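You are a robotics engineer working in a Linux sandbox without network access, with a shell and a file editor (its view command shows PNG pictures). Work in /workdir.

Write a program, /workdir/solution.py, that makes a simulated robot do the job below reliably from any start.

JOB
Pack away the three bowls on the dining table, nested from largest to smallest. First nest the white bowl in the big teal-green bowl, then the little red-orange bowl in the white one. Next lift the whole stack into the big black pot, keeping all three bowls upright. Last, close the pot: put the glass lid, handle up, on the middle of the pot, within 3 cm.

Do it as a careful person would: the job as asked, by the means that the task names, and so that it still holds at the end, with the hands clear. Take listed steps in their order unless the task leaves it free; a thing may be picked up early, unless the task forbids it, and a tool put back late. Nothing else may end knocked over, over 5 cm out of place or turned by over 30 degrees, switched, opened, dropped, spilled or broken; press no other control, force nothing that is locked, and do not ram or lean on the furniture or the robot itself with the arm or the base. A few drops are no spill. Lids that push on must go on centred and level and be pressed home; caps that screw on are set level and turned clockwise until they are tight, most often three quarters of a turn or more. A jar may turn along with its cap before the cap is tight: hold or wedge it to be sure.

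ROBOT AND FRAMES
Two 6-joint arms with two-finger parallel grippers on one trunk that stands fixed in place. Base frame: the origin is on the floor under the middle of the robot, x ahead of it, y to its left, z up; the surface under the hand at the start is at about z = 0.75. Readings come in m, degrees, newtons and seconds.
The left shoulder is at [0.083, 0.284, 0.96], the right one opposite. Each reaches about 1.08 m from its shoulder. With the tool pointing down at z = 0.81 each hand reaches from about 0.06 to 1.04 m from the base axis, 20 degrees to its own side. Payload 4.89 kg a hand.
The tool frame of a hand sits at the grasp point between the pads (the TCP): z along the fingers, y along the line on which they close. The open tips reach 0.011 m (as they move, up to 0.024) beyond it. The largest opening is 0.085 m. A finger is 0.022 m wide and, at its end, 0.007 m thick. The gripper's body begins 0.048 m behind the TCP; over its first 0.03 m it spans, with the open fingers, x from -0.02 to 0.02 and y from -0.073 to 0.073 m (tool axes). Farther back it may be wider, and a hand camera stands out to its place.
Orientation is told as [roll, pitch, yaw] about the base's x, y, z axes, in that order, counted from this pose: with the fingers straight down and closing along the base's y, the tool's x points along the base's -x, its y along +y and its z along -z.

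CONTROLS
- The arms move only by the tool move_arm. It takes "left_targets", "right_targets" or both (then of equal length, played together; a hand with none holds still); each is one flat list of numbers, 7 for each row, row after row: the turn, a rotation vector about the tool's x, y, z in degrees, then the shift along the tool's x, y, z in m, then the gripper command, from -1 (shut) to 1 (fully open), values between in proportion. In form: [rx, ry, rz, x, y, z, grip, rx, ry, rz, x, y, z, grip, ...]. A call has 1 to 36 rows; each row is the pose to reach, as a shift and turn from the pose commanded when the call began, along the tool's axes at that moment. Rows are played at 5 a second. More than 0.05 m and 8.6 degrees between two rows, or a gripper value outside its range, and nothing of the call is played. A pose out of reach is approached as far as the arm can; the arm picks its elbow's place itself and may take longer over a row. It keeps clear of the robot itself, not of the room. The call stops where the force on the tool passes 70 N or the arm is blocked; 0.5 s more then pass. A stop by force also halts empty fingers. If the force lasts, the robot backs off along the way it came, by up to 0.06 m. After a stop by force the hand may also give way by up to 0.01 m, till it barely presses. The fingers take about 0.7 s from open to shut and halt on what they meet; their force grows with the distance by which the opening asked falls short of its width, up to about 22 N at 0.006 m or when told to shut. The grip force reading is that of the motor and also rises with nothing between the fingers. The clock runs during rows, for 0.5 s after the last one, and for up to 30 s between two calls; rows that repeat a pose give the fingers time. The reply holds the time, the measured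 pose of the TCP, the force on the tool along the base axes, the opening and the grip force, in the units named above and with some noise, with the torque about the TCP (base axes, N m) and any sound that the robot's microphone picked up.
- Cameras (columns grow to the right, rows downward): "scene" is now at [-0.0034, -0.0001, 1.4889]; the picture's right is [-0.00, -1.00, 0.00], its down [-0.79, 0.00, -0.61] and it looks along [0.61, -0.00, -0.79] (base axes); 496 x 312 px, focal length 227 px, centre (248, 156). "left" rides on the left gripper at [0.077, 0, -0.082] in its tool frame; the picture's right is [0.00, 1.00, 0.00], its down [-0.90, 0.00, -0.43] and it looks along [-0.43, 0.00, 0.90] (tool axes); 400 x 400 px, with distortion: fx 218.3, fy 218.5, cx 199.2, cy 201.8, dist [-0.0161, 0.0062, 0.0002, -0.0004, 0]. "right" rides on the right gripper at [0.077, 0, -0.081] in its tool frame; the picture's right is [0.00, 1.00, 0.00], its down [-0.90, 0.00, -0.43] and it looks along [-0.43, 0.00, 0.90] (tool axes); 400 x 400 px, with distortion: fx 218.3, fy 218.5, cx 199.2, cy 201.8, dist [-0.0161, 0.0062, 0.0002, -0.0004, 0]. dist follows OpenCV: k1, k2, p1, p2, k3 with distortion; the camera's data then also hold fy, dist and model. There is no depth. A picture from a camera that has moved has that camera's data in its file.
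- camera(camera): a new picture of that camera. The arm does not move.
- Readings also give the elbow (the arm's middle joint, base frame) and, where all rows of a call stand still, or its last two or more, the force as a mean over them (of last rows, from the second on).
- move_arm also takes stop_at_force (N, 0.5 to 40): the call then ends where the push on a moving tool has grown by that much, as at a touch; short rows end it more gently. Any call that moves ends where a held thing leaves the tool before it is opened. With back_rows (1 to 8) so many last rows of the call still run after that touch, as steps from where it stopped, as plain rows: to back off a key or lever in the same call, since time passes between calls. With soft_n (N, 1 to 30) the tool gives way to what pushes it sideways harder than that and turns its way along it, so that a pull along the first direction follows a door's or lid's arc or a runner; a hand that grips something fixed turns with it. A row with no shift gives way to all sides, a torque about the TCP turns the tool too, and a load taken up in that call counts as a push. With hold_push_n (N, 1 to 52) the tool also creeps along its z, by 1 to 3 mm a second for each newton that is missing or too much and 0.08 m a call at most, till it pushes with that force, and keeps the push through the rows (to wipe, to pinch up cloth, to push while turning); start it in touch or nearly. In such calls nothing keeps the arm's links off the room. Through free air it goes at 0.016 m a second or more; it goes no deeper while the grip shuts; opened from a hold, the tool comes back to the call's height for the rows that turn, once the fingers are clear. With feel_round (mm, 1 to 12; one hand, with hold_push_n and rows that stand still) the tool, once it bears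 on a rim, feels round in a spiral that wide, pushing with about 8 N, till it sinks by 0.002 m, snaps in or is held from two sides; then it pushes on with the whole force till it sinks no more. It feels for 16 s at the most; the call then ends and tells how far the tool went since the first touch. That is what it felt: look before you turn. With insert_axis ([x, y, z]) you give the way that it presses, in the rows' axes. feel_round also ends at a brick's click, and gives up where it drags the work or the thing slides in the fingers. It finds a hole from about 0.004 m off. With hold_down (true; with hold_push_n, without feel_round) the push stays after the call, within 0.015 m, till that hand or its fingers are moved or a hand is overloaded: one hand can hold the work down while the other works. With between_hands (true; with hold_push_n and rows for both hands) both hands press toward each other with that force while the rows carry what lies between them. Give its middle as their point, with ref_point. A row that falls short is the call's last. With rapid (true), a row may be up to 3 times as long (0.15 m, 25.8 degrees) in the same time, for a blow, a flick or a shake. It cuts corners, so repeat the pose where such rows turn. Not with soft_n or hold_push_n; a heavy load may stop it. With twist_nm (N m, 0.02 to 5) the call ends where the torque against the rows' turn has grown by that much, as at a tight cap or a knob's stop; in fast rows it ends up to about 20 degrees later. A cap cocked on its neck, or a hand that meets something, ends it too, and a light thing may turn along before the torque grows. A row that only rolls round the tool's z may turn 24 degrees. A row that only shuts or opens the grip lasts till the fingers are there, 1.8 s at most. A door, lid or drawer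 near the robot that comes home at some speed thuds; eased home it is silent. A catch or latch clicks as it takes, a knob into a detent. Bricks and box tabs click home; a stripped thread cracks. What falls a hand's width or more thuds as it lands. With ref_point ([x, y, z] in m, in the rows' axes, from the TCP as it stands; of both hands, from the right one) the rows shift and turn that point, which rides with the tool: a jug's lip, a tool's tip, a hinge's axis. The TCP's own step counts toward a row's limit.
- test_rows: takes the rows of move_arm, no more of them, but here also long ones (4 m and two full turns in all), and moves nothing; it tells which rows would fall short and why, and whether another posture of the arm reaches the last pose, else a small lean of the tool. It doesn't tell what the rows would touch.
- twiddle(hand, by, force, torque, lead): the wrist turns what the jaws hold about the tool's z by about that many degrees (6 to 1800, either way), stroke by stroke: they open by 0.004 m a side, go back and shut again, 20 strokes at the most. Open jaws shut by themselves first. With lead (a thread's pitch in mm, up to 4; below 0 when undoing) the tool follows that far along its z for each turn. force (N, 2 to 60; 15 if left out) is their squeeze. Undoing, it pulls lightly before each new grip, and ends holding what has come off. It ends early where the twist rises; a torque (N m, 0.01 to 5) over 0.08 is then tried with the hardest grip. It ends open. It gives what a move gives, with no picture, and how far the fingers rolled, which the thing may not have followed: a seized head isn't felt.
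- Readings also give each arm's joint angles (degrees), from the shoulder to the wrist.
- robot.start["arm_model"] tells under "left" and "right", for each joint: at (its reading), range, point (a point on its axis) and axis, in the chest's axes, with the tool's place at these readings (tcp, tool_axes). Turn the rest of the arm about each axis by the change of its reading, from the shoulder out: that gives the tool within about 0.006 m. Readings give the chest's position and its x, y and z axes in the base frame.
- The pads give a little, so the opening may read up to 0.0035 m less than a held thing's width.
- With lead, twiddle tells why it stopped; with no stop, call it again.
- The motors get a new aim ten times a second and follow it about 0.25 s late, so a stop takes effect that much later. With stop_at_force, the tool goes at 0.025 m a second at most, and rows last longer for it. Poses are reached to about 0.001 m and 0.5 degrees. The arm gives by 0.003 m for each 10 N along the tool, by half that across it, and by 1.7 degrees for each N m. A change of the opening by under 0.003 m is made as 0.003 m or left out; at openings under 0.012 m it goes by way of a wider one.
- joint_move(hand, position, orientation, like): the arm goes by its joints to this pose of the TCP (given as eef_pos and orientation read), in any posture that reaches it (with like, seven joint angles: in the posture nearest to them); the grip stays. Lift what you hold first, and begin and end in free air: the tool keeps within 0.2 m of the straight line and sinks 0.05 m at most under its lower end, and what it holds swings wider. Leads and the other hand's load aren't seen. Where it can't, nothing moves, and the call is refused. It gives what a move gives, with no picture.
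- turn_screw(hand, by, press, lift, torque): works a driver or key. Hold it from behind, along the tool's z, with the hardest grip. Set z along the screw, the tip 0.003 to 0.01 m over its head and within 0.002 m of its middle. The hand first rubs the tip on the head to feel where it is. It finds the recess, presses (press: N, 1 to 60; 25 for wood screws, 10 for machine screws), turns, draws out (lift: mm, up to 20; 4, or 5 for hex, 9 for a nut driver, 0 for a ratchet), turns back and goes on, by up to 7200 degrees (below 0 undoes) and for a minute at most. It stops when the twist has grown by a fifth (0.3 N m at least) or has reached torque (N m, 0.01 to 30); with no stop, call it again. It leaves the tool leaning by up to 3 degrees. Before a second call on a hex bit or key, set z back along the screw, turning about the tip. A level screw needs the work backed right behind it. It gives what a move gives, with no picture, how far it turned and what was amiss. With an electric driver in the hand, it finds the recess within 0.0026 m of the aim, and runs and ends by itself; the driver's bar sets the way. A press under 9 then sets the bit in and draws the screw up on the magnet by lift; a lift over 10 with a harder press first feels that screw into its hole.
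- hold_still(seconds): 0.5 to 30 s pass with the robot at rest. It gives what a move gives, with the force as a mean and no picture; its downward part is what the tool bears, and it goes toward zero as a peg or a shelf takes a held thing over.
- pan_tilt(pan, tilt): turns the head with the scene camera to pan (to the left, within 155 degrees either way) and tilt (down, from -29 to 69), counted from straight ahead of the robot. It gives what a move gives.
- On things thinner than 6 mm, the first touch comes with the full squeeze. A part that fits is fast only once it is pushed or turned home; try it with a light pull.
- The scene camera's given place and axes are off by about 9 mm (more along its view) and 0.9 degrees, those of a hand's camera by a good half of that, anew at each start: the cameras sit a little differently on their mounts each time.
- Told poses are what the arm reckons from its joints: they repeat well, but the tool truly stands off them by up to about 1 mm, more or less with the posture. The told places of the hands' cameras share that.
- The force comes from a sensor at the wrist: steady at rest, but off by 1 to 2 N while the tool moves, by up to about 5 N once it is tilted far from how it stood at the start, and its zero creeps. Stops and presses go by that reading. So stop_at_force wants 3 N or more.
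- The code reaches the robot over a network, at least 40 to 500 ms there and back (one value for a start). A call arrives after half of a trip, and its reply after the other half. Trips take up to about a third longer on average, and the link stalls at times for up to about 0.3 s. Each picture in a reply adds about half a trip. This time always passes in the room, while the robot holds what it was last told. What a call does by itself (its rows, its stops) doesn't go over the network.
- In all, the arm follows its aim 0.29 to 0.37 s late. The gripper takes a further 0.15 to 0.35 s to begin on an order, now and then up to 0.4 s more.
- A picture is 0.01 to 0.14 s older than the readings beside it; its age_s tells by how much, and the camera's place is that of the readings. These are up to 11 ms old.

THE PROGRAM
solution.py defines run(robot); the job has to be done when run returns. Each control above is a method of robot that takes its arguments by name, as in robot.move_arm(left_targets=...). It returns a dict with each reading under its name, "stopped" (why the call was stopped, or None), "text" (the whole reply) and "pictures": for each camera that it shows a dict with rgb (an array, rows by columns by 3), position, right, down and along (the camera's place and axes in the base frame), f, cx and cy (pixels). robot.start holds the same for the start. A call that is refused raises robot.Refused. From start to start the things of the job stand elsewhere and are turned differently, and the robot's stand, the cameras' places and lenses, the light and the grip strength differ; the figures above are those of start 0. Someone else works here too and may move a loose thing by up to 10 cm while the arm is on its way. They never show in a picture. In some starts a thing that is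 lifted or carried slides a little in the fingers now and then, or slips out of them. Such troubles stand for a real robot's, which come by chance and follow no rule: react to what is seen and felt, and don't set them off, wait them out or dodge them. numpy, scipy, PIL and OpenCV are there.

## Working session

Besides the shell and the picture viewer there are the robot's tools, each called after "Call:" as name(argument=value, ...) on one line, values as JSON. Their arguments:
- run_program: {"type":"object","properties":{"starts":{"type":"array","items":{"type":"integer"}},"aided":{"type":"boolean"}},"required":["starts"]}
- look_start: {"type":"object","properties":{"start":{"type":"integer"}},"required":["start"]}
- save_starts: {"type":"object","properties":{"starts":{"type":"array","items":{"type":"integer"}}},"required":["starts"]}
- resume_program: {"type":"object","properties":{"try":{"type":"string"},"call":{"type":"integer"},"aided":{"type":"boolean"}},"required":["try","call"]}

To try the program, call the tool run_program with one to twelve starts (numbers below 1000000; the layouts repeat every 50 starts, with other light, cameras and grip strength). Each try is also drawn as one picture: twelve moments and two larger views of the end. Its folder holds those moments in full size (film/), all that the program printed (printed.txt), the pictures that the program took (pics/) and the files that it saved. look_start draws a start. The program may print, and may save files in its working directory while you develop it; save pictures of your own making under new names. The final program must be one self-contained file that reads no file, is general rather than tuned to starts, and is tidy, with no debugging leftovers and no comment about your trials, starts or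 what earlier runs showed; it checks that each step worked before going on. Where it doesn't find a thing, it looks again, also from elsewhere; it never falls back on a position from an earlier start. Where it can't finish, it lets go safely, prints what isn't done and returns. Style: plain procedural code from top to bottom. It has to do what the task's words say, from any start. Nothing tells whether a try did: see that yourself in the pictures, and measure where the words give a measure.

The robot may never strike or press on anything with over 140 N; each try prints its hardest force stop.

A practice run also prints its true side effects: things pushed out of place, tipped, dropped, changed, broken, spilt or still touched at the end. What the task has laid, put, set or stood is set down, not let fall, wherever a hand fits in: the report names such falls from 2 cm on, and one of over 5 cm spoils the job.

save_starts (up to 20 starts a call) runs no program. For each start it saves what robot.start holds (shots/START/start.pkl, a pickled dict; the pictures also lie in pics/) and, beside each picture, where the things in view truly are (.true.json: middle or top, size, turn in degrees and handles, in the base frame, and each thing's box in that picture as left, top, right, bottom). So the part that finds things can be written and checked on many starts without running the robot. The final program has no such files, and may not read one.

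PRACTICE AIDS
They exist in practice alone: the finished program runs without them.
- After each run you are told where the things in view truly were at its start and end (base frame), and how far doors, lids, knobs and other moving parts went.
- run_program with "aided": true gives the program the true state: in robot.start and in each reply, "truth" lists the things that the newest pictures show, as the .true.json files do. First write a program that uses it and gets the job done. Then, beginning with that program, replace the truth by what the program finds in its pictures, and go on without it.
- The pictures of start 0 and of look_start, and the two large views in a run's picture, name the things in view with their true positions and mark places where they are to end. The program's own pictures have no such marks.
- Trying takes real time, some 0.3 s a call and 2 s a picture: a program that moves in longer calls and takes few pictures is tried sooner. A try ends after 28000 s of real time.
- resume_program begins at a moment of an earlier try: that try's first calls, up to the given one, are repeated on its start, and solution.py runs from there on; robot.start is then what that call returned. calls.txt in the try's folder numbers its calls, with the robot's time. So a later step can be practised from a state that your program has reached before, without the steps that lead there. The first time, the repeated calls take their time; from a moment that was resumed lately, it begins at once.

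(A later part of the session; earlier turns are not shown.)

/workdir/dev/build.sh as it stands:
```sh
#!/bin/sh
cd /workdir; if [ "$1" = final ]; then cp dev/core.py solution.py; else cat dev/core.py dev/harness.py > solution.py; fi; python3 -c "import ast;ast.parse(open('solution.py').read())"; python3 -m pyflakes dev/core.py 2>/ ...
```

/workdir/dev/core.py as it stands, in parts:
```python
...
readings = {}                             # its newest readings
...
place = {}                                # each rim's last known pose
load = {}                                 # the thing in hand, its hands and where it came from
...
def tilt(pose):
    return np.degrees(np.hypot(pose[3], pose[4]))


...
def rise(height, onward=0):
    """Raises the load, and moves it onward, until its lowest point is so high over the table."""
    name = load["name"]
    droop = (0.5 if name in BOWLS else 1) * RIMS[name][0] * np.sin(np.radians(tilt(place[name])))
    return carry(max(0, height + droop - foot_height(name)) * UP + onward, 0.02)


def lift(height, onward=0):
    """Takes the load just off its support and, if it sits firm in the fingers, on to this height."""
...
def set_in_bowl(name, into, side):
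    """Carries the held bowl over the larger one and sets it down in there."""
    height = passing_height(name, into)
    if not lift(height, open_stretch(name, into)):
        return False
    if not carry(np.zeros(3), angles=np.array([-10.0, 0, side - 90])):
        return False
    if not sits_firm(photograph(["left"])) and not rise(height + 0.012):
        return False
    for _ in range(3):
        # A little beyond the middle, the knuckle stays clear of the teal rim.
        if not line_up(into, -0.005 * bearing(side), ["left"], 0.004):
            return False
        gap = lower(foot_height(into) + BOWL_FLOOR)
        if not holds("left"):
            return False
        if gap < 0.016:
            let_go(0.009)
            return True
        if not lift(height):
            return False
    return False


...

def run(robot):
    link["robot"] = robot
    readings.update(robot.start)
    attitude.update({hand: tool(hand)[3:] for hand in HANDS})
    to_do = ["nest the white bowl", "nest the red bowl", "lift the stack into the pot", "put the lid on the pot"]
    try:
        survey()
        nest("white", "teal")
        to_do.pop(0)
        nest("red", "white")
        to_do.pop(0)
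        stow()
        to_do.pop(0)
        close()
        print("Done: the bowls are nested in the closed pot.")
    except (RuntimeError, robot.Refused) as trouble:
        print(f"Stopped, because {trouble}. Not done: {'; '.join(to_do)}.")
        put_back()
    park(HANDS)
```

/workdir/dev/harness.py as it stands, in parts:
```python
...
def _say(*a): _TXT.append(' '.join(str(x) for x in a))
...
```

```bash
cd /workdir; awk '/t=13[0-9]\./,/t=23[0-9]/' runs/024_start54/log.txt | grep -v "reach\|look_down>travel" | cut -c1-215 | head -70
```

```text
#82 t=132.9 nest>take>take>travel left p=[0.3427, 0.4736, 0.8894] o=[-13.5, 0.6, 0.2] F=[-0.3, 0.3, 0.8] T=[-0.01, -0.05, 0.0] w=0.028 
#83 pic19 left nest>take>take
      spot white left span 0.12 geo 0.49 cpu 0.1 [0.3419 0.3840 0.8140] tilt 0.6 ERR [1.9 0.0] dz 0.7 truetilt 0
#84 t=137.7 nest>take>take left p=[0.342, 0.4601, 0.8304] o=[-13.6, 0.2, 0.2] F=[0.2, 0.3, 0.8] T=[0.01, 0.04, 0.0] w=0.028 
#85 pic20 left nest>take>take
      spot white left span 0.006 geo 0.32 cpu 0.1 [0.3424 0.3841 0.8139] tilt 0.5 ERR [2.4 0.1] dz 0.6 truetilt 0
#86 t=139.9 nest>take>take>grip left p=[0.3419, 0.46, 0.8307] o=[-13.8, 0.1, 0.0] F=[-1.0, -0.6, 1.3] T=[-0.09, -0.05, -0.1] w=0.0064 
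#87 t=141.9 nest>set_in_bowl>lift>carry left p=[0.3415, 0.4602, 0.8554] o=[-13.8, 0.0, 0.2] F=[0.0, 0.2, -2.8] T=[0.2, -0.01, 0.0] w=0.0064 
      TRUE white [0.342, 0.388, 0.799] yaw -30.0 tilt 7 [0.755, 0.843]
#88 pic21 left nest>set_in_bowl>lift
#89 t=144.7 nest>set_in_bowl>lift>rise>carry left p=[0.3484, 0.4009, 0.9375] o=[-13.9, 0.0, 0.2] F=[0.3, 0.8, -2.3] T=[0.09, 0.05, -0.02] w=0.0072 
#90 t=146.1 nest>set_in_bowl>carry left p=[0.3481, 0.4003, 0.9379] o=[-10.2, 0.0, 0.2] F=[-0.1, 0.4, -2.2] T=[0.16, 0.0, -0.02] w=0.0072 
      TRUE white [0.348, 0.343, 0.863] yaw -28.0 tilt 23 [0.793, 0.932]
#91 pic22 left nest>set_in_bowl
      spot white left span 0.025 geo 0.43 cpu 0.8 [0.3504 0.3310 0.8926] tilt 23.0 ERR [2.4 -12.0] dz 36.3 truetilt 23
      firm False
#92 t=149.4 nest>set_in_bowl>rise>carry left p=[0.3476, 0.4009, 1.0015] o=[-10.2, -0.1, 0.2] F=[-0.1, 0.3, -3.1] T=[0.14, -0.03, -0.02] w=0.0072 
#94 t=153.1 nest>set_in_bowl>line_up>carry left p=[0.3708, 0.1439, 1.0026] o=[-10.1, 0.0, 0.2] F=[0.2, 0.6, -2.1] T=[0.11, 0.03, -0.02] w=0.0072 
      TRUE white [0.372, 0.086, 0.927] yaw -28.0 tilt 23 [0.857, 0.997]
#95 pic23 left nest>set_in_bowl>line_up
      spot white left span 0.025 geo 0.40 cpu 0.9 [0.3730 0.0742 0.9549] tilt 22.8 ERR [1.0 -11.8] dz 34.6 truetilt 23
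      firm True
      spot teal left span 0.13 geo 0.27 cpu 0.1 [0.3731 0.0797 0.8403] tilt 1.1 ERR [1.1 -0.3] dz 0.9 truetilt 0
#96 t=162.4 nest>set_in_bowl>lower>carry left p=[0.3717, 0.1442, 0.9029] o=[-10.1, -0.1, 0.2] F=[-0.1, -0.1, -2.4] T=[0.21, -0.01, 0.0] w=0.0072 
#97 t=167.1 nest>set_in_bowl>lower>carry left p=[0.3714, 0.1435, 0.8542] o=[-10.4, -0.1, 0.2] F=[0.3, 0.8, 0.4] T=[0.05, 0.06, -0.01] w=0.0064 
#98 t=168.6 nest>set_in_bowl>let_go>grip left p=[0.3714, 0.1436, 0.8535] o=[-10.1, 0.0, 0.1] F=[0.0, 0.1, 0.5] T=[0.01, 0.02, 0.01] w=0.016 
#99 t=170.6 nest>set_in_bowl>let_go left p=[0.3713, 0.1541, 0.9122] o=[-10.1, 0.0, 0.1] F=[-0.1, 0.2, 0.5] T=[0.01, -0.03, -0.02] w=0.016 
      TRUE white [0.372, 0.077, 0.789] yaw -30.0 tilt 0 [0.757, 0.822]
#102 pic24 left nest>nested>find>look_down
      spot teal left span 0.18 geo 0.40 cpu 0.2 [0.3735 0.0798 0.8401] tilt 1.2 ERR [1.5 -0.2] dz 0.7 truetilt 0
      spot white left span 0.04 geo 0.47 cpu 0.1 [0.3730 0.0769 0.8191] tilt 0.6 ERR [1.0 -0.1] dz -1.2 truetilt 0
#104 pic25 left nest>nested>find>look_down
      spot teal left span 0.18 geo 0.42 cpu 0.2 [0.3735 0.0799 0.8404] tilt 1.3 ERR [1.5 -0.1] dz 1.0 truetilt 0
      spot white left span 0.04 geo 0.47 cpu 0.1 [0.3730 0.0769 0.8195] tilt 0.8 ERR [1.0 -0.1] dz -0.8 truetilt 0
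      spot red left span 0.04 geo 0.03 cpu 0.4 NONE
#106 pic26 left nest>find>look_down
      spot red left span 0.18 geo 0.40 cpu 0.2 [0.5613 0.3681 0.7905] tilt 0.5 ERR [1.3 -1.9] dz 0.0 truetilt 2
#123 t=189.6 nest>take>take>travel left p=[0.5614, 0.4334, 0.9305] o=[-13.9, -0.6, 0.2] F=[0.3, -0.2, 0.5] T=[0.07, 0.05, -0.01] w=0.028 
#124 t=194.2 nest>take>take>travel left p=[0.5602, 0.4334, 0.8656] o=[-13.9, -0.6, -0.3] F=[0.1, 0.3, 0.8] T=[0.01, 0.03, 0.0] w=0.028 
#125 pic27 left nest>take>take
      spot red left span 0.12 geo 0.33 cpu 0.1 [0.5611 0.3678 0.7903] tilt 0.5 ERR [1.1 -2.2] dz -0.2 truetilt 2
#126 t=199.1 nest>take>take left p=[0.5613, 0.419, 0.8061] o=[-13.6, -0.5, 0.0] F=[-0.1, 0.2, 0.3] T=[0.0, -0.02, 0.01] w=0.028 
#127 pic28 left nest>take>take
      spot red left span 0.006 geo 0.28 cpu 0.0 [0.5623 0.3673 0.7903] tilt 0.5 ERR [2.3 -2.7] dz -0.2 truetilt 2
#128 t=201.1 nest>take>take>grip left p=[0.5611, 0.4189, 0.8065] o=[-13.8, -0.5, 0.0] F=[-0.5, -0.4, 1.6] T=[-0.17, -0.03, -0.02] w=0.0064 
#129 t=203.1 nest>set_in_bowl>lift>carry left p=[0.5608, 0.4187, 0.8315] o=[-13.5, -0.5, 0.0] F=[0.2, -0.2, -1.5] T=[0.11, 0.03, -0.03] w=0.0064 
      TRUE red [0.561, 0.37, 0.796] yaw 91.0 tilt 4 [0.77, 0.822]
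#130 pic29 left nest>set_in_bowl>lift
      spot red left span 0.025 geo 0.18 cpu 0.8 [0.5614 0.3687 0.8146] tilt 2.1 ERR [0.4 -1.3] dz 3.1 truetilt 4
      firm True
#131 t=207.1 nest>set_in_bowl>lift>rise>carry left p=[0.4959, 0.3179, 0.9266] o=[-13.5, -0.5, 0.1] F=[-0.2, 0.2, -0.8] T=[0.08, -0.01, -0.02] w=0.006 
#132 t=208.5 nest>set_in_bowl>carry left p=[0.496, 0.3175, 0.9264] o=[-9.8, 0.0, 0.0] F=[0.0, 0.9, -1.2] T=[-0.04, 0.0, -0.01] w=0.006 
      TRUE red [0.495, 0.271, 0.886] yaw 95.0 tilt 8 [0.856, 0.916]
#133 pic30 left nest>set_in_bowl
      spot red left span 0.025 geo 0.26 cpu 0.8 [0.4975 0.2678 0.9058] tilt 8.5 ERR [2.5 -3.2] dz 8.3 truetilt 8
      firm True
#135 t=213.3 nest>set_in_bowl>line_up>carry left p=[0.3722, 0.121, 0.9269] o=[-9.9, 0.0, 0.0] F=[0.1, 0.3, -1.1] T=[0.04, 0.01, -0.01] w=0.006 
      TRUE red [0.372, 0.075, 0.886] yaw 95.0 tilt 8 [0.856, 0.916]
#136 pic31 left nest>set_in_bowl>line_up
      spot red left span 0.025 geo 0.29 cpu 0.8 [0.3739 0.0730 0.9066] tilt 8.5 ERR [1.9 -2.0] dz 9.1 truetilt 8
      firm True
      spot white left span 0.13 geo 0.48 cpu 0.0 [0.3732 0.0769 0.8195] tilt 0.8 ERR [1.2 -0.1] dz -0.8 truetilt 0
#137 t=222.6 nest>set_in_bowl>lower>carry left p=[0.3727, 0.1216, 0.8278] o=[-10.1, -0.1, 0.0] F=[-0.1, -0.1, 0.4] T=[0.05, -0.03, -0.02] w=0.006 STOP stopped in row 35 (left hand): the force on the tool changed by 
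#138 t=224.7 nest>set_in_bowl>let_go>grip left p=[0.3727, 0.1216, 0.8278] o=[-10.1, -0.1, 0.0] F=[-0.1, 0.5, 0.9] T=[0.0, -0.03, -0.01] w=0.0148 
#139 t=226.7 nest>set_in_bowl>let_go left p=[0.3724, 0.1321, 0.8869] o=[-10.1, -0.1, 0.0] F=[-0.1, 0.0, 0.3] T=[0.04, -0.03, -0.02] w=0.0148 
```

View /workdir/runs/024_start76/film.png

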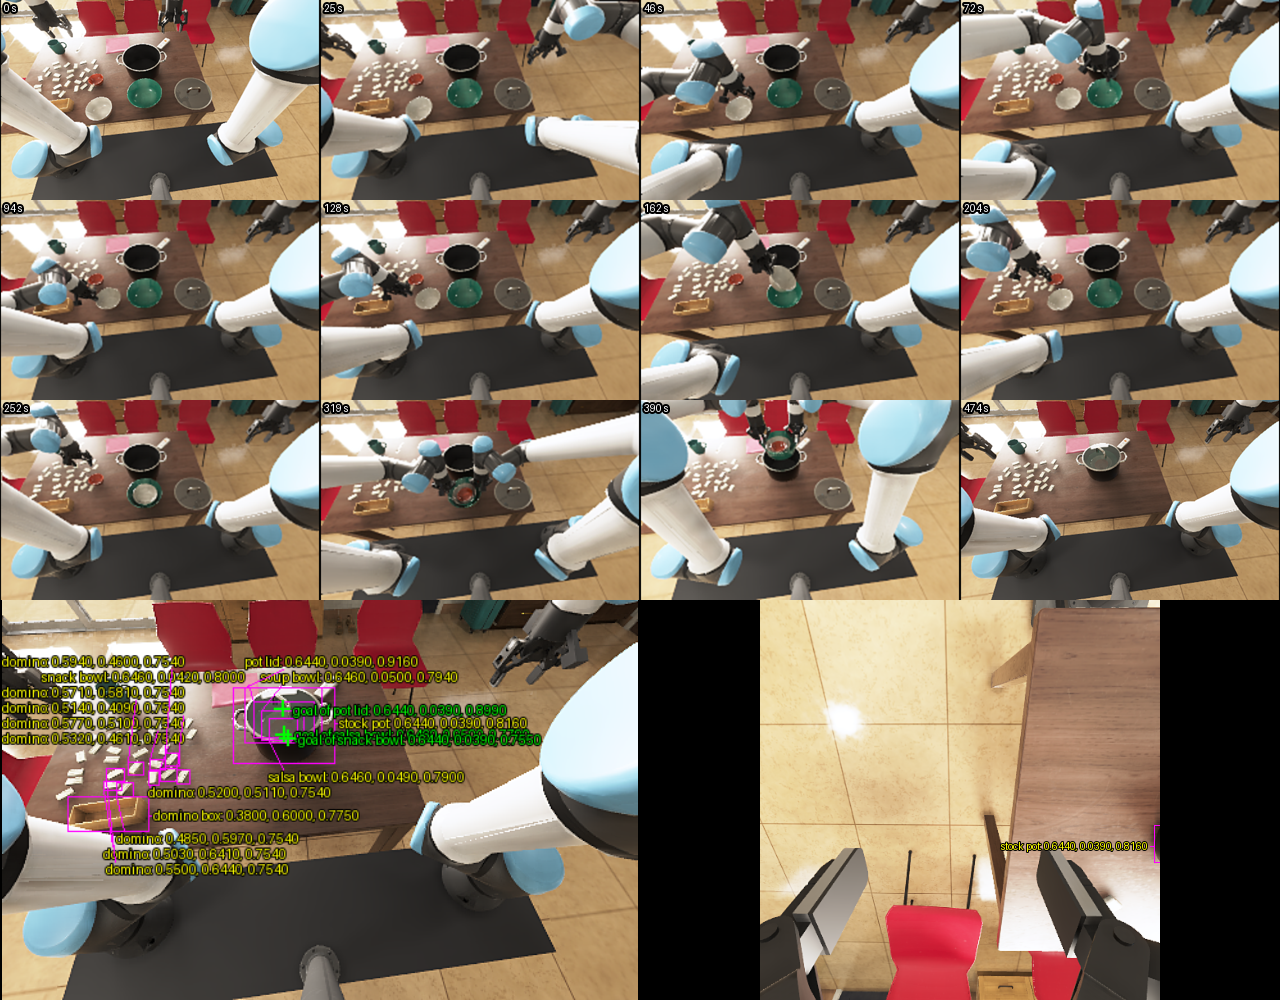

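```bash
cd /workdir; python3 - <<'E'
s=open('dev/core.py').read()
old='''        if not lift(height):
            return False
    return False
'''
assert s.count(old)==1
s=s.replace(old,old.replace('lift(','rise('))
open('dev/core.py','w').write(s)
h=open('dev/harness.py').read()
if '_firm' not in h:
    h=h.replace("def run(robot):","""_firm0=sits_firm
def sits_firm(views):
    r=_firm0(views)
    if not r: _say('      SLID'); _EV.append(f"t{readings['clock']:.0f} slid {load['name']} tilt {tilt(place[load['name']]):.0f}")
    return r
def run(robot):""")
    open('dev/harness.py','w').write(h)
E
dev/build.sh
```

```text
1066 solution.py
```

Call:
run_program(starts=[120,121,122,123,124,125,126,127,128,129], aided=true)

```text
start 120: the program ran to its end; ended at 253 s after 172 calls; force stops 0; side effects: none; picture: runs/025_start120/film.png
truly, at the start (base frame, m): soup bowl middle [0.326, 0.308, 0.783], turned -116.0 degrees; snack bowl middle [0.398, 0.057, 0.796], turned 85.0 degrees; salsa bowl middle [0.56, 0.37, 0.772], turned 90.0 degrees; stock pot top [0.67, 0.08, 0.755], turned 90.0 degrees; pot lid middle [0.588, -0.266, 0.783], turned -97.0 degrees; stock pot middle [0.67, 0.08, 0.816], turned 90.0 degrees; domino middle [0.532, 0.461, 0.754], turned 137.0 degrees; domino middle [0.514, 0.409, 0.754], turned 160.0 degrees; domino middle [0.52, 0.511, 0.754], turned -176.0 degrees; domino middle [0.577, 0.51, 0.754], turned -118.0 degrees; domino middle [0.594, 0.46, 0.754], turned 152.0 degrees; domino middle [0.485, 0.597, 0.754], turned -26.0 degrees; domino middle [0.571, 0.581, 0.754], turned 157.0 degrees; domino middle [0.642, 0.493, 0.754], turned 164.0 degrees; domino box middle [0.38, 0.6, 0.775], turned 94.0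 degrees; domino middle [0.634, 0.578, 0.754], turned 126.0 degrees
truly, at the end (base frame, m): soup bowl middle [0.668, 0.078, 0.794], turned -114.0 degrees; snack bowl middle [0.669, 0.08, 0.8], turned 83.0 degrees; salsa bowl middle [0.667, 0.076, 0.79], turned 88.0 degrees; pot lid middle [0.67, 0.079, 0.916], turned -141.0 degrees; stock pot middle [0.67, 0.08, 0.816], turned 90.0 degrees; domino box middle [0.38, 0.6, 0.775], turned 94.0 degrees; domino middle [0.52, 0.511, 0.754], turned -176.0 degrees; domino middle [0.485, 0.597, 0.754], turned -26.0 degrees; domino middle [0.532, 0.461, 0.754], turned 137.0 degrees; domino middle [0.514, 0.409, 0.754], turned 160.0 degrees; domino middle [0.577, 0.51, 0.754], turned -118.0 degrees; domino middle [0.503, 0.641, 0.754], turned -84.0 degrees; domino middle [0.571, 0.581, 0.754], turned 157.0 degrees; domino middle [0.594, 0.46, 0.754], turned 152.0 degrees; domino middle [0.55, 0.644, 0.754], turned 123.0 degrees; domino middle [0.634, 0.578, 0.754], turned 126.0 degrees
truly, parts that move: remote cooler key slides from 0 (shut) to 2 (open) mm: -0 at the start, -0 to -0 on the way, -0 at the end; remote warmer key slides from 0 (shut) to 2 (open) mm: -0 at the start, -0 to -0 on the way, -0 at the end; remote power key slides from 0 (shut) to 2 (open) mm: -0 at the start, -0 to -0 on the way, -0 at the end
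Done: the bowls are nested in the closed pot.
clock 253.0 |

start 121: the program ran to its end; ended at 302 s after 175 calls; force stops 0; side effects: none; picture: runs/025_start121/film.png
truly, at the start (base frame, m): soup bowl middle [0.344, 0.311, 0.783], turned -55.0 degrees; snack bowl middle [0.358, 0.067, 0.796], turned -179.0 degrees; salsa bowl middle [0.56, 0.37, 0.772], turned 90.0 degrees; stock pot top [0.67, 0.08, 0.755], turned 90.0 degrees; pot lid middle [0.532, -0.259, 0.783], turned -94.0 degrees; stock pot middle [0.67, 0.08, 0.816], turned 90.0 degrees; domino middle [0.532, 0.461, 0.754], turned 137.0 degrees; domino middle [0.514, 0.409, 0.754], turned 160.0 degrees; domino middle [0.52, 0.511, 0.754], turned -176.0 degrees; domino middle [0.594, 0.46, 0.754], turned 152.0 degrees; domino middle [0.577, 0.51, 0.754], turned -118.0 degrees; domino middle [0.642, 0.493, 0.754], turned 164.0 degrees; domino middle [0.571, 0.581, 0.754], turned 157.0 degrees; domino middle [0.684, 0.462, 0.754], turned -129.0 degrees; domino middle [0.485, 0.597, 0.754], turned -26.0 degrees; domino middle [0.634, 0.578, 0.754], turned 126.0 degrees
truly, at the end (base frame, m): soup bowl middle [0.671, 0.081, 0.794], turned -51.0 degrees; snack bowl middle [0.671, 0.082, 0.8], turned -178.0 degrees; salsa bowl middle [0.672, 0.077, 0.79], turned 90.0 degrees; pot lid middle [0.671, 0.081, 0.916], turned -141.0 degrees; stock pot middle [0.67, 0.08, 0.816], turned 90.0 degrees; domino box middle [0.38, 0.6, 0.775], turned 94.0 degrees; domino middle [0.52, 0.511, 0.754], turned -176.0 degrees; domino middle [0.485, 0.597, 0.754], turned -26.0 degrees; domino middle [0.532, 0.461, 0.754], turned 137.0 degrees; domino middle [0.514, 0.41, 0.754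], turned 161.0 degrees; domino middle [0.577, 0.51, 0.754], turned -118.0 degrees; domino middle [0.503, 0.641, 0.754], turned -84.0 degrees; domino middle [0.571, 0.581, 0.754], turned 157.0 degrees; domino middle [0.594, 0.46, 0.754], turned 152.0 degrees; domino middle [0.55, 0.644, 0.754], turned 123.0 degrees; domino middle [0.634, 0.578, 0.754], turned 126.0 degrees
truly, parts that move: remote cooler key slides from 0 (shut) to 2 (open) mm: -0 at the start, -0 to -0 on the way, -0 at the end; remote warmer key slides from 0 (shut) to 2 (open) mm: -0 at the start, -0 to -0 on the way, -0 at the end; remote power key slides from 0 (shut) to 2 (open) mm: -0 at the start, -0 to -0 on the way, -0 at the end
Done: the bowls are nested in the closed pot.
clock 301.6 |

start 122: the program ran to its end; ended at 254 s after 172 calls; force stops 0; side effects: none; picture: runs/025_start122/film.png
truly, at the start (base frame, m): soup bowl middle [0.393, 0.37, 0.783], turned 112.0 degrees; snack bowl middle [0.416, 0.081, 0.796], turned 94.0 degrees; salsa bowl middle [0.61, 0.37, 0.772], turned 90.0 degrees; stock pot top [0.718, 0.11, 0.755], turned 99.0 degrees; pot lid middle [0.556, -0.28, 0.783], turned -13.0 degrees; stock pot middle [0.718, 0.11, 0.816], turned 99.0 degrees; domino middle [0.644, 0.46, 0.754], turned 152.0 degrees; domino middle [0.582, 0.461, 0.754], turned 137.0 degrees; domino middle [0.564, 0.409, 0.754], turned 160.0 degrees; domino middle [0.627, 0.51, 0.754], turned -118.0 degrees; domino middle [0.57, 0.511, 0.754], turned -176.0 degrees; domino middle [0.692, 0.493, 0.754], turned 164.0 degrees; domino middle [0.734, 0.462, 0.754], turned -129.0 degrees; domino middle [0.759, 0.404, 0.754], turned 158.0 degrees; domino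 middle [0.621, 0.581, 0.754], turned 157.0 degrees; domino middle [0.684, 0.578, 0.754], turned 126.0 degrees
truly, at the end (base frame, m): soup bowl middle [0.719, 0.108, 0.794], turned 106.0 degrees; snack bowl middle [0.718, 0.106, 0.8], turned 94.0 degrees; salsa bowl middle [0.721, 0.106, 0.79], turned 89.0 degrees; pot lid middle [0.717, 0.109, 0.916], turned 39.0 degrees; stock pot middle [0.718, 0.111, 0.816], turned 99.0 degrees; domino box middle [0.43, 0.6, 0.775], turned 94.0 degrees; domino middle [0.535, 0.597, 0.754], turned -26.0 degrees; domino middle [0.57, 0.511, 0.754], turned -176.0 degrees; domino middle [0.582, 0.461, 0.754], turned 137.0 degrees; domino middle [0.563, 0.411, 0.754], turned 161.0 degrees; domino middle [0.553, 0.641, 0.754], turned -84.0 degrees; domino middle [0.627, 0.51, 0.754], turned -118.0 degrees; domino middle [0.621, 0.581, 0.754], turned 157.0 degrees; domino middle [0.6, 0.644, 0.754], turned 123.0 degrees; domino middle [0.644, 0.46, 0.754], turned 152.0 degrees; domino middle [0.684, 0.578, 0.754], turned 126.0 degrees
truly, parts that move: remote cooler key slides from 0 (shut) to 2 (open) mm: -0 at the start, -0 to -0 on the way, -0 at the end; remote warmer key slides from 0 (shut) to 2 (open) mm: -0 at the start, -0 to -0 on the way, -0 at the end
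Done: the bowls are nested in the closed pot.
clock 254.1 |

start 123: the program ran to its end; ended at 282 s after 172 calls; force stops 0; side effects: none; picture: runs/025_start123/film.png
truly, at the start (base frame, m): soup bowl middle [0.471, 0.294, 0.783], turned -180.0 degrees; snack bowl middle [0.401, 0.067, 0.796], turned -167.0 degrees; salsa bowl middle [0.61, 0.37, 0.772], turned 90.0 degrees; stock pot top [0.72, 0.08, 0.755], turned 90.0 degrees; pot lid middle [0.544, -0.295, 0.783], turned 94.0 degrees; stock pot middle [0.72, 0.08, 0.816], turned 90.0 degrees; domino middle [0.564, 0.409, 0.754], turned 160.0 degrees; domino middle [0.582, 0.461, 0.754], turned 137.0 degrees; domino middle [0.57, 0.511, 0.754], turned -176.0 degrees; domino middle [0.644, 0.46, 0.754], turned 152.0 degrees; domino middle [0.627, 0.51, 0.754], turned -118.0 degrees; domino box middle [0.43, 0.6, 0.775], turned 94.0 degrees; domino middle [0.535, 0.597, 0.754], turned -26.0 degrees; domino middle [0.692, 0.493, 0.754], turned 164.0 degrees
truly, at the end (base frame, m): soup bowl middle [0.72, 0.084, 0.794], turned -178.0 degrees; snack bowl middle [0.719, 0.085, 0.8], turned -166.0 degrees; salsa bowl middle [0.721, 0.081, 0.79], turned 91.0 degrees; pot lid middle [0.719, 0.08, 0.916], turned 37.0 degrees; stock pot middle [0.72, 0.08, 0.816], turned 90.0 degrees; domino box middle [0.43, 0.6, 0.775], turned 94.0 degrees; domino middle [0.535, 0.597, 0.754], turned -26.0 degrees; domino middle [0.57, 0.511, 0.754], turned -176.0 degrees; domino middle [0.582, 0.461, 0.754], turned 137.0 degrees; domino middle [0.564, 0.411, 0.754], turned 161.0 degrees; domino middle [0.553, 0.641, 0.754], turned -84.0 degrees; domino middle [0.627, 0.51, 0.754], turned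 -118.0 degrees; domino middle [0.621, 0.581, 0.754], turned 157.0 degrees; domino middle [0.6, 0.644, 0.754], turned 123.0 degrees; domino middle [0.644, 0.46, 0.754], turned 152.0 degrees; domino middle [0.684, 0.578, 0.754], turned 126.0 degrees
truly, parts that move: remote cooler key slides from 0 (shut) to 2 (open) mm: -0 at the start, -0 to -0 on the way, -0 at the end; remote warmer key slides from 0 (shut) to 2 (open) mm: -0 at the start, -0 to -0 on the way, -0 at the end; remote power key slides from 0 (shut) to 2 (open) mm: -0 at the start, -0 to -0 on the way, -0 at the end
Done: the bowls are nested in the closed pot.
clock 282.1 |

start 124: the program ran to its end; ended at 338 s after 185 calls; force stops 0; side effects: none; picture: runs/025_start124/film.png
truly, at the start (base frame, m): soup bowl middle [0.375, 0.291, 0.783], turned 79.0 degrees; snack bowl middle [0.401, -0.012, 0.796], turned -10.0 degrees; salsa bowl middle [0.56, 0.32, 0.772], turned 90.0 degrees; stock pot top [0.67, 0.03, 0.755], turned 90.0 degrees; pot lid middle [0.626, -0.35, 0.783], turned 86.0 degrees; stock pot middle [0.67, 0.03, 0.816], turned 90.0 degrees; domino middle [0.684, 0.412, 0.754], turned -129.0 degrees; domino middle [0.642, 0.443, 0.754], turned 164.0 degrees; domino middle [0.594, 0.41, 0.754], turned 152.0 degrees; domino middle [0.709, 0.354, 0.754], turned 158.0 degrees; domino middle [0.577, 0.46, 0.754], turned -118.0 degrees; domino middle [0.634, 0.528, 0.754], turned 126.0 degrees; domino middle [0.768, 0.457, 0.754], turned -72.0 degrees; domino middle [0.736, 0.509, 0.754], turned 6.0 degrees; domino middle [0.688, 0.537, 0.754], turned -83.0 degrees; domino middle [0.768, 0.377, 0.754], turned -20.0 degrees
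truly, at the end (base frame, m): soup bowl middle [0.67, 0.024, 0.794], turned 72.0 degrees; snack bowl middle [0.67, 0.027, 0.8], turned -13.0 degrees; salsa bowl middle [0.671, 0.023, 0.79], turned 87.0 degrees; pot lid middle [0.67, 0.029, 0.916], turned 36.0 degrees; stock pot middle [0.67, 0.03, 0.816], turned 90.0 degrees; domino box middle [0.38, 0.55, 0.775], turned 94.0 degrees; domino middle [0.485, 0.547, 0.754], turned -26.0 degrees; domino middle [0.503, 0.591, 0.754], turned -84.0 degrees; domino middle [0.52, 0.461, 0.754], turned -176.0 degrees; domino middle [0.571, 0.531, 0.754], turned 157.0 degrees; domino middle [0.55, 0.594, 0.754], turned 123.0 degrees; domino middle [0.532, 0.411, 0.754], turned 137.0 degrees; domino middle [0.577, 0.46, 0.754], turned -118.0 degrees; domino middle [0.512, 0.362, 0.754], turned 161.0 degrees; domino middle [0.594, 0.41, 0.754], turned 152.0 degrees; domino middle [0.634, 0.528, 0.754], turned 126.0 degrees
truly, parts that move: remote warmer key slides from 0 (shut) to 2 (open) mm: -0 at the start, -0 to -0 on the way, -0 at the end; remote cooler key slides from 0 (shut) to 2 (open) mm: -0 at the start, -0 to -0 on the way, -0 at the end; remote power key slides from 0 (shut) to 2 (open) mm: -0 at the start, -0 to -0 on the way, -0 at the end
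Done: the bowls are nested in the closed pot.
clock 338.3 | t275 MOVED lid 0.069

start 125: the program ran to its end; ended at 352 s after 228 calls; force stops 0; side effects: none; picture: runs/025_start125/film.png
truly, at the start (base frame, m): soup bowl middle [0.32, 0.295, 0.783], turned 4.0 degrees; snack bowl middle [0.339, 0.056, 0.796], turned 3.0 degrees; salsa bowl middle [0.56, 0.37, 0.772], turned 90.0 degrees; stock pot top [0.67, 0.08, 0.755], turned 90.0 degrees; pot lid middle [0.379, -0.269, 0.783], turned -91.0 degrees; stock pot middle [0.67, 0.08, 0.816], turned 90.0 degrees; domino middle [0.514, 0.409, 0.754], turned 160.0 degrees; domino middle [0.532, 0.461, 0.754], turned 137.0 degrees; domino middle [0.594, 0.46, 0.754], turned 152.0 degrees; domino middle [0.52, 0.511, 0.754], turned -176.0 degrees; domino middle [0.577, 0.51, 0.754], turned -118.0 degrees; domino middle [0.642, 0.493, 0.754], turned 164.0 degrees; domino middle [0.684, 0.462, 0.754], turned -129.0 degrees; domino middle [0.709, 0.404, 0.754], turned 158.0 degrees; domino middle [0.571, 0.581, 0.754], turned 157.0 degrees; domino middle [0.485, 0.597, 0.754], turned -26.0 degrees
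truly, at the end (base frame, m): soup bowl middle [0.667, 0.087, 0.794], turned 9.0 degrees; snack bowl middle [0.668, 0.07, 0.8], turned 13.0 degrees; salsa bowl middle [0.668, 0.092, 0.79], turned 92.0 degrees; stock pot top [0.67, 0.08, 0.755], turned 90.0 degrees; pot lid middle [0.67, 0.081, 0.916], turned -141.0 degrees; stock pot middle [0.67, 0.08, 0.816], turned 90.0 degrees; domino box middle [0.38, 0.6, 0.775], turned 94.0 degrees; domino middle [0.52, 0.511, 0.754], turned -176.0 degrees; domino middle [0.485, 0.597, 0.754], turned -26.0 degrees; domino middle [0.532, 0.461, 0.754], turned 137.0 degrees; domino middle [0.577, 0.51, 0.754], turned -118.0 degrees; domino middle [0.514, 0.409, 0.754], turned 160.0 degrees; domino middle [0.503, 0.641, 0.754], turned -84.0 degrees; domino middle [0.571, 0.581, 0.754], turned 157.0 degrees; domino middle [0.594, 0.46, 0.754], turned 152.0 degrees; domino middle [0.55, 0.644, 0.754], turned 123.0 degrees
truly, parts that move: remote cooler key slides from 0 (shut) to 2 (open) mm: -0 at the start, -0 to -0 on the way, -0 at the end; remote warmer key slides from 0 (shut) to 2 (open) mm: -0 at the start, -0 to -0 on the way, -0 at the end; remote power key slides from 0 (shut) to 2 (open) mm: -0 at the start, -0 to -0 on the way, -0 at the end
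Done: the bowls are nested in the closed pot.
clock 351.4 | t66 MOVED white 0.089 | t142 none:red@sits_firm | t192 stow>set_in_pot>lift>carry: row 5 (left hand): the held thing left  z0.87/0.87

start 126: the program ran to its end; ended at 286 s after 202 calls; force stops 0; side effects: none; picture: runs/025_start126/film.png
truly, at the start (base frame, m): soup bowl middle [0.322, 0.311, 0.783], turned 164.0 degrees; snack bowl middle [0.386, 0.038, 0.796], turned 1.0 degrees; salsa bowl middle [0.56, 0.37, 0.772], turned 90.0 degrees; stock pot top [0.644, 0.039, 0.755], turned 89.0 degrees; pot lid middle [0.401, -0.287, 0.783], turned 88.0 degrees; stock pot middle [0.644, 0.039, 0.816], turned 89.0 degrees; domino middle [0.684, 0.462, 0.754], turned -129.0 degrees; domino middle [0.709, 0.404, 0.754], turned 158.0 degrees; domino middle [0.642, 0.493, 0.754], turned 164.0 degrees; domino middle [0.594, 0.46, 0.754], turned 152.0 degrees; domino middle [0.768, 0.427, 0.754], turned -20.0 degrees; domino middle [0.577, 0.51, 0.754], turned -118.0 degrees; domino middle [0.768, 0.507, 0.754], turned -72.0 degrees; domino middle [0.532, 0.461, 0.754], turned 137.0 degrees; domino middle [0.736, 0.559, 0.754], turned 6.0 degrees; domino middle [0.634, 0.578, 0.754], turned 126.0 degrees
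truly, at the end (base frame, m): soup bowl middle [0.646, 0.032, 0.794], turned 166.0 degrees; snack bowl middle [0.647, 0.041, 0.8], turned 3.0 degrees; salsa bowl middle [0.646, 0.03, 0.79], turned 91.0 degrees; pot lid middle [0.643, 0.037, 0.916], turned 38.0 degrees; stock pot middle [0.644, 0.039, 0.816], turned 89.0 degrees; domino box middle [0.38, 0.6, 0.775], turned 94.0 degrees; domino middle [0.52, 0.511, 0.754], turned -176.0 degrees; domino middle [0.485, 0.597, 0.754], turned -26.0 degrees; domino middle [0.532, 0.461, 0.754], turned 137.0 degrees; domino middle [0.577, 0.51, 0.754], turned -118.0 degrees; domino middle [0.514, 0.409, 0.754], turned 160.0 degrees; domino middle [0.503, 0.641, 0.754], turned -84.0 degrees; domino middle [0.571, 0.581, 0.754], turned 157.0 degrees; domino middle [0.594, 0.46, 0.754], turned 152.0 degrees; domino middle [0.55, 0.644, 0.754], turned 123.0 degrees; domino middle [0.634, 0.578, 0.754], turned 126.0 degrees
truly, parts that move: remote cooler key slides from 0 (shut) to 2 (open) mm: -0 at the start, -0 to -0 on the way, -0 at the end; remote warmer key slides from 0 (shut) to 2 (open) mm: -0 at the start, -0 to -0 on the way, -0 at the end; remote power key slides from 0 (shut) to 2 (open) mm: -0 at the start, -0 to -0 on the way, -0 at the end
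Done: the bowls are nested in the closed pot.
clock 285.6 | t68 nest>set_in_bowl>lift>rise>carry: row 5 (left hand): the held thing left  z0.92/1.10

start 127: the program ran to its end; ended at 262 s after 172 calls; force stops 0; side effects: none; picture: runs/025_start127/film.png
truly, at the start (base frame, m): soup bowl middle [0.452, 0.345, 0.783], turned 35.0 degrees; snack bowl middle [0.442, 0.074, 0.796], turned -98.0 degrees; salsa bowl middle [0.66, 0.37, 0.772], turned 90.0 degrees; stock pot top [0.77, 0.08, 0.755], turned 90.0 degrees; pot lid middle [0.72, -0.295, 0.783], turned 85.0 degrees; stock pot middle [0.77, 0.08, 0.816], turned 90.0 degrees; domino middle [0.62, 0.511, 0.754], turned -176.0 degrees; domino middle [0.632, 0.461, 0.754], turned 137.0 degrees; domino box middle [0.48, 0.6, 0.775], turned 94.0 degrees; domino middle [0.614, 0.409, 0.754], turned 160.0 degrees; domino middle [0.585, 0.597, 0.754], turned -26.0 degrees; domino middle [0.677, 0.51, 0.754], turned -118.0 degrees; domino middle [0.694, 0.46, 0.754], turned 152.0 degrees; domino middle [0.671, 0.581, 0.754], turned 157.0 degrees; domino middle [0.603, 0.641, 0.754], turned -84.0 degrees; domino middle [0.65, 0.644, 0.754], turned 123.0 degrees
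truly, at the end (base frame, m): soup bowl middle [0.773, 0.076, 0.794], turned 41.0 degrees; snack bowl middle [0.775, 0.077, 0.8], turned -104.0 degrees; salsa bowl middle [0.773, 0.075, 0.79], turned 89.0 degrees; pot lid middle [0.77, 0.078, 0.916], turned 35.0 degrees; stock pot middle [0.77, 0.08, 0.816], turned 90.0 degrees; domino box middle [0.48, 0.6, 0.775], turned 94.0 degrees; domino middle [0.585, 0.597, 0.754], turned -26.0 degrees; domino middle [0.62, 0.511, 0.754], turned -176.0 degrees; domino middle [0.632, 0.461, 0.754], turned 137.0 degrees; domino middle [0.603, 0.641, 0.754], turned -84.0 degrees; domino middle [0.614, 0.41, 0.754], turned 160.0 degrees; domino middle [0.677, 0.51, 0.754], turned -118.0 degrees; domino middle [0.671, 0.581, 0.754], turned 157.0 degrees; domino middle [0.65, 0.644, 0.754], turned 123.0 degrees; domino middle [0.694, 0.46, 0.754], turned 152.0 degrees
truly, parts that move: remote cooler key slides from 0 (shut) to 2 (open) mm: -0 at the start, -0 to -0 on the way, -0 at the end; remote warmer key slides from 0 (shut) to 2 (open) mm: -0 at the start, -0 to -0 on the way, -0 at the end; remote power key slides from 0 (shut) to 2 (open) mm: -0 at the start, -0 to -0 on the way, -0 at the end
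Done: the bowls are nested in the closed pot.
clock 262.1 |

start 128: the program ran to its end; ended at 297 s after 177 calls; force stops 0; side effects: none; picture: runs/025_start128/film.png
truly, at the start (base frame, m): soup bowl middle [0.436, 0.274, 0.783], turned 90.0 degrees; snack bowl middle [0.42, 0.062, 0.796], turned -85.0 degrees; salsa bowl middle [0.61, 0.32, 0.772], turned 90.0 degrees; stock pot top [0.72, 0.03, 0.755], turned 90.0 degrees; pot lid middle [0.431, -0.324, 0.783], turned 92.0 degrees; stock pot middle [0.72, 0.03, 0.816], turned 90.0 degrees; domino middle [0.564, 0.359, 0.754], turned 160.0 degrees; domino middle [0.582, 0.411, 0.754], turned 137.0 degrees; domino middle [0.644, 0.41, 0.754], turned 152.0 degrees; domino middle [0.57, 0.461, 0.754], turned -176.0 degrees; domino middle [0.627, 0.46, 0.754], turned -118.0 degrees; domino middle [0.692, 0.443, 0.754], turned 164.0 degrees; domino middle [0.734, 0.412, 0.754], turned -129.0 degrees; domino middle [0.759, 0.354, 0.754], turned 158.0 degrees; domino middle [0.621, 0.531, 0.754], turned 157.0 degrees; domino middle [0.535, 0.547, 0.754], turned -26.0 degrees
truly, at the end (base frame, m): soup bowl middle [0.719, 0.028, 0.794], turned 91.0 degrees; snack bowl middle [0.72, 0.024, 0.8], turned -82.0 degrees; salsa bowl middle [0.719, 0.028, 0.79], turned 91.0 degrees; pot lid middle [0.72, 0.031, 0.916], turned 34.0 degrees; stock pot middle [0.72, 0.03, 0.816], turned 90.0 degrees; domino box middle [0.43, 0.55, 0.775], turned 94.0 degrees; domino middle [0.535, 0.547, 0.754], turned -26.0 degrees; domino middle [0.553, 0.591, 0.754], turned -84.0 degrees; domino middle [0.57, 0.461, 0.754], turned -176.0 degrees; domino middle [0.6, 0.594, 0.754], turned 123.0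 degrees; domino middle [0.582, 0.411, 0.754], turned 137.0 degrees; domino middle [0.621, 0.531, 0.754], turned 157.0 degrees; domino middle [0.627, 0.46, 0.754], turned -118.0 degrees; domino middle [0.559, 0.366, 0.754], turned 161.0 degrees; domino middle [0.644, 0.41, 0.754], turned 152.0 degrees; domino middle [0.533, 0.733, 0.754], turned -53.0 degrees
truly, parts that move: remote cooler key slides from 0 (shut) to 2 (open) mm: -0 at the start, -0 to -0 on the way, -0 at the end; remote warmer key slides from 0 (shut) to 2 (open) mm: -0 at the start, -0 to -0 on the way, -0 at the end; remote power key slides from 0 (shut) to 2 (open) mm: -0 at the start, -0 to -0 on the way, -0 at the end
Done: the bowls are nested in the closed pot.
clock 296.5 |

start 129: the program ran to its end; ended at 254 s after 172 calls; force stops 0; side effects: none; picture: runs/025_start129/film.png
truly, at the start (base frame, m): soup bowl middle [0.373, 0.337, 0.783], turned -164.0 degrees; snack bowl middle [0.357, 0.046, 0.796], turned 76.0 degrees; salsa bowl middle [0.56, 0.37, 0.772], turned 90.0 degrees; stock pot top [0.67, 0.08, 0.755], turned 90.0 degrees; pot lid middle [0.467, -0.272, 0.783], turned -4.0 degrees; stock pot middle [0.67, 0.08, 0.816], turned 90.0 degrees; domino middle [0.514, 0.409, 0.754], turned 160.0 degrees; domino middle [0.532, 0.461, 0.754], turned 137.0 degrees; domino middle [0.594, 0.46, 0.754], turned 152.0 degrees; domino middle [0.52, 0.511, 0.754], turned -176.0 degrees; domino middle [0.577, 0.51, 0.754], turned -118.0 degrees; domino middle [0.642, 0.493, 0.754], turned 164.0 degrees; domino middle [0.684, 0.462, 0.754], turned -129.0 degrees; domino middle [0.709, 0.404, 0.754], turned 158.0 degrees; domino middle [0.571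, 0.581, 0.754], turned 157.0 degrees; domino middle [0.485, 0.597, 0.754], turned -26.0 degrees
truly, at the end (base frame, m): soup bowl middle [0.67, 0.076, 0.794], turned -166.0 degrees; snack bowl middle [0.67, 0.076, 0.8], turned 75.0 degrees; salsa bowl middle [0.67, 0.075, 0.79], turned 90.0 degrees; pot lid middle [0.67, 0.08, 0.916], turned 39.0 degrees; stock pot middle [0.67, 0.08, 0.816], turned 90.0 degrees; domino box middle [0.38, 0.6, 0.775], turned 94.0 degrees; domino middle [0.52, 0.511, 0.754], turned -176.0 degrees; domino middle [0.485, 0.597, 0.754], turned -26.0 degrees; domino middle [0.532, 0.461, 0.754], turned 137.0 degrees; domino middle [0.513, 0.411, 0.754], turned 161.0 degrees; domino middle [0.577, 0.51, 0.754], turned -118.0 degrees; domino middle [0.503, 0.641, 0.754], turned -84.0 degrees; domino middle [0.571, 0.581, 0.754], turned 157.0 degrees; domino middle [0.594, 0.46, 0.754], turned 152.0 degrees; domino middle [0.55, 0.644, 0.754], turned 123.0 degrees; domino middle [0.634, 0.578, 0.754], turned 126.0 degrees
truly, parts that move: remote cooler key slides from 0 (shut) to 2 (open) mm: -0 at the start, -0 to -0 on the way, -0 at the end; remote warmer key slides from 0 (shut) to 2 (open) mm: -0 at the start, -0 to -0 on the way, -0 at the end; remote power key slides from 0 (shut) to 2 (open) mm: -0 at the start, -0 to -0 on the way, -0 at the end
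Done: the bowls are nested in the closed pot.
clock 254.0 |
```

```bash
cd /workdir; grep -B5 -A12 "span 0.025 geo.*NONE" runs/025_start125/log.txt | cut -c1-200; dev/build.sh final; python3 - <<'E'
import re
s=open('/workdir/solution.py').read()
print(max(len(l) for l in s.splitlines()), [w for w in ('truth','open(','pickle','trial run','debug','print(') if w in s])
import ast
t=ast.parse(s); names=[n.name for n in t.body if isinstance(n,ast.FunctionDef)]
print([n for n in names if len(re.findall(r'\b'+n+r'\b',s))<2], len(names)-len(set(names)))
E
sed -n 612,690p solution.py; sed -n 780,805p solution.py
```

```text
      spot red left span 0.006 geo 0.28 cpu 0.0 [0.5621 0.3671 0.7907] tilt 0.3 ERR [2.1 -2.9] dz 0.2 truetilt 2
#118 t=140.3 nest>take>grip left p=[0.5609, 0.4166, 0.8013] o=[-14.2, 0.0, -0.1] F=[-0.9, -0.5, 2.7] T=[-0.24, 0.02, -0.04] w=0.0064 
#119 t=142.1 nest>set_in_bowl>lift>carry left p=[0.5611, 0.4167, 0.826] o=[-13.7, 0.0, 0.0] F=[-0.6, 0.4, -1.3] T=[0.04, -0.07, 0.02] w=0.0064 
      TRUE red [0.561, 0.369, 0.796] yaw 91.0 tilt 3 [0.771, 0.821]
#120 pic26 left nest>set_in_bowl>lift
      spot red left span 0.025 geo 0.02 cpu 0.8 NONE
#121 t=145.8 nest>set_in_bowl>lift>rise>carry left p=[0.4911, 0.3184, 0.9187] o=[-13.7, 0.0, 0.0] F=[0.3, 1.2, -1.3] T=[-0.08, 0.07, 0.0] w=0.0064 
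#122 t=147.0 nest>set_in_bowl>carry left p=[0.4911, 0.3183, 0.9191] o=[-10.0, -0.5, 0.0] F=[0.5, 0.1, -1.4] T=[0.07, 0.08, -0.01] w=0.0064 
      TRUE red [0.491, 0.273, 0.886] yaw 91.0 tilt 7 [0.859, 0.914]
#123 pic27 left nest>set_in_bowl
      spot red left span 0.025 geo 0.32 cpu 0.8 [0.4918 0.2696 0.9062] tilt 6.9 ERR [0.8 -3.4] dz 5.7 truetilt 7
#125 t=151.4 nest>set_in_bowl>line_up>carry left p=[0.3385, 0.0979, 0.9171] o=[-10.0, -0.5, 0.0] F=[0.3, 0.7, -1.1] T=[-0.02, 0.06, 0.0] w=0.0064 
      TRUE red [0.338, 0.053, 0.884] yaw 91.0 tilt 7 [0.856, 0.912]
#126 pic28 left nest>set_in_bowl>line_up
      spot red left span 0.025 geo 0.28 cpu 0.8 [0.3391 0.0506 0.9041] tilt 6.5 ERR [1.1 -2.4] dz 6.6 truetilt 7
      spot white left span 0.13 geo 0.48 cpu 0.0 [0.3389 0.0551 0.8199] tilt 0.6 ERR [0.9 -0.9] dz -0.4 truetilt 0
#127 t=160.2 nest>set_in_bowl>lower>carry left p=[0.3399, 0.0981, 0.8209] o=[-10.3, -0.6, -0.1] F=[-0.3, 0.5, -1.1] T=[0.02, -0.03, 0.02] w=0.0064 STOP stopped in row 35 (left hand): the force on the 
#128 t=161.7 nest>set_in_bowl>let_go>grip left p=[0.3399, 0.0982, 0.8208] o=[-10.3, -0.6, -0.1] F=[0.3, 0.7, 0.0] T=[-0.03, 0.06, 0.0] w=0.016 
998 solution.py
120 ['print(']
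['run'] 0
        return False
    goals = grasp(place[name])
    move(goals, 0.004, stop_at_force=5)
    if any(np.linalg.norm((tool(hand) - goals[hand])[:3]) > 0.004 for hand in hands):
        return False
    if wary and name in BOWLS and spot(photograph(hands), name, [place[name]], 0.006, KNOWN, 0.06) is None:
        return False
    grip(hands, 0)
    return secure()


def carry(offset, step=0.025, angles=None, **options):
    """Moves the load and its known place. False once it has left the fingers."""
    name, hands = load["name"], load["hands"]
    before = np.mean([tool(hand) for hand in hands], 0)
    shift(hands, offset, step, angles, **options)
    after = np.mean([tool(hand) for hand in hands], 0)
    place[name] = swung(place[name], tool_axes(after[3:]) @ tool_axes(before[3:]).T, before[:3], after[:3])
    return secure()


def sits_firm(views):
    """Updates the load's place from these views. False if it has slid down in the fingers."""
    name, hand = load["name"], tool(load["hands"][0])
    expected = place[name]
    guesses = [expected]
    if name in BOWLS[1:]:
        # A bowl that has slid sags about the fingertips.
        pinch = nearest_on_rim(name, expected, hand)
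        hinge = np.cross(pinch - expected[:3], rim_axes(expected)[:, 2]) / RIMS[name][0]
        slid = pinch + 0.008 * tool_axes(hand[3:])[:, 2]
        guesses += [swung(expected, turn(sag * hinge), pinch, slid) for sag in (0.1, 0.25, 0.4, 0.55)]
    pose = spot(views, name, guesses, 0.025, LOOSE, 0.06)
    if pose is not None:
        place[name] = pose
    return expected[2] - place[name][2] < 0.014


def rise(height, onward=0):
    """Raises the load, and moves it onward, until its lowest point is so high over the table."""
    name = load["name"]
    droop = (0.5 if name in BOWLS else 1) * RIMS[name][0] * np.sin(np.radians(tilt(place[name])))
    return carry(max(0, height + droop - foot_height(name)) * UP + onward, 0.02)


def lift(height, onward=0):
    """Takes the load just off its support and, if it sits firm in the fingers, on to this height."""
    name = load["name"]
    if not carry(0.025 * rim_axes(place[name])[:, 2], 0.008):
        return False
    if name in BOWLS and not sits_firm(photograph(load["hands"])):
        return False
    return rise(height, onward)


def line_up(target, offset, cameras, tolerance):
    """Brings the load over its target, going by pictures of both."""
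    name, hands = load["name"], load["hands"]
    for step in range(6):
        gap = way(place[name], place[target]) + offset
        if step > 0 and np.linalg.norm(gap) < tolerance:
            return True
        if not in_reach({hand: [moved(tool(hand), gap)] for hand in hands}) or not carry(gap):
            return False
        views = photograph(cameras)
        if len(hands) == 1:
            sits_firm(views)
        if not track(without(views, name) if name in BOWLS else views, target, 0.13):
            return False
    return False


def lower(height):
    """Lowers the load until it touches something. Returns how far it then is over this height."""
    name = load["name"]
    while holders() and foot_height(name) > height - 0.012:
        before, holding = foot_height(name), holders()
        carry(-min(0.1, before - height + 0.015) * UP, 0.003, stop_at_force=4.5)
        if holders() == holding and (readings["stopped"] or foot_height(name) > before - 0.002):

def set_in_bowl(name, into, side):
    """Carries the held bowl over the larger one and sets it down in there."""
    height = passing_height(name, into)
    if not lift(height, open_stretch(name, into)):
        return False
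    if not carry(np.zeros(3), angles=np.array([-10.0, 0, side - 90])):
        return False
    if not sits_firm(photograph(["left"])) and not rise(height + 0.012):
        return False
    for _ in range(3):
        # A little beyond the middle, the knuckle stays clear of the teal rim.
        if not line_up(into, -0.005 * bearing(side), ["left"], 0.004):
            return False
        gap = lower(foot_height(into) + BOWL_FLOOR)
        if not holds("left"):
            return False
        if gap < 0.016:
            let_go(0.009)
            return True
        if not rise(height):
            return False
    return False


def nest(name, into):
```

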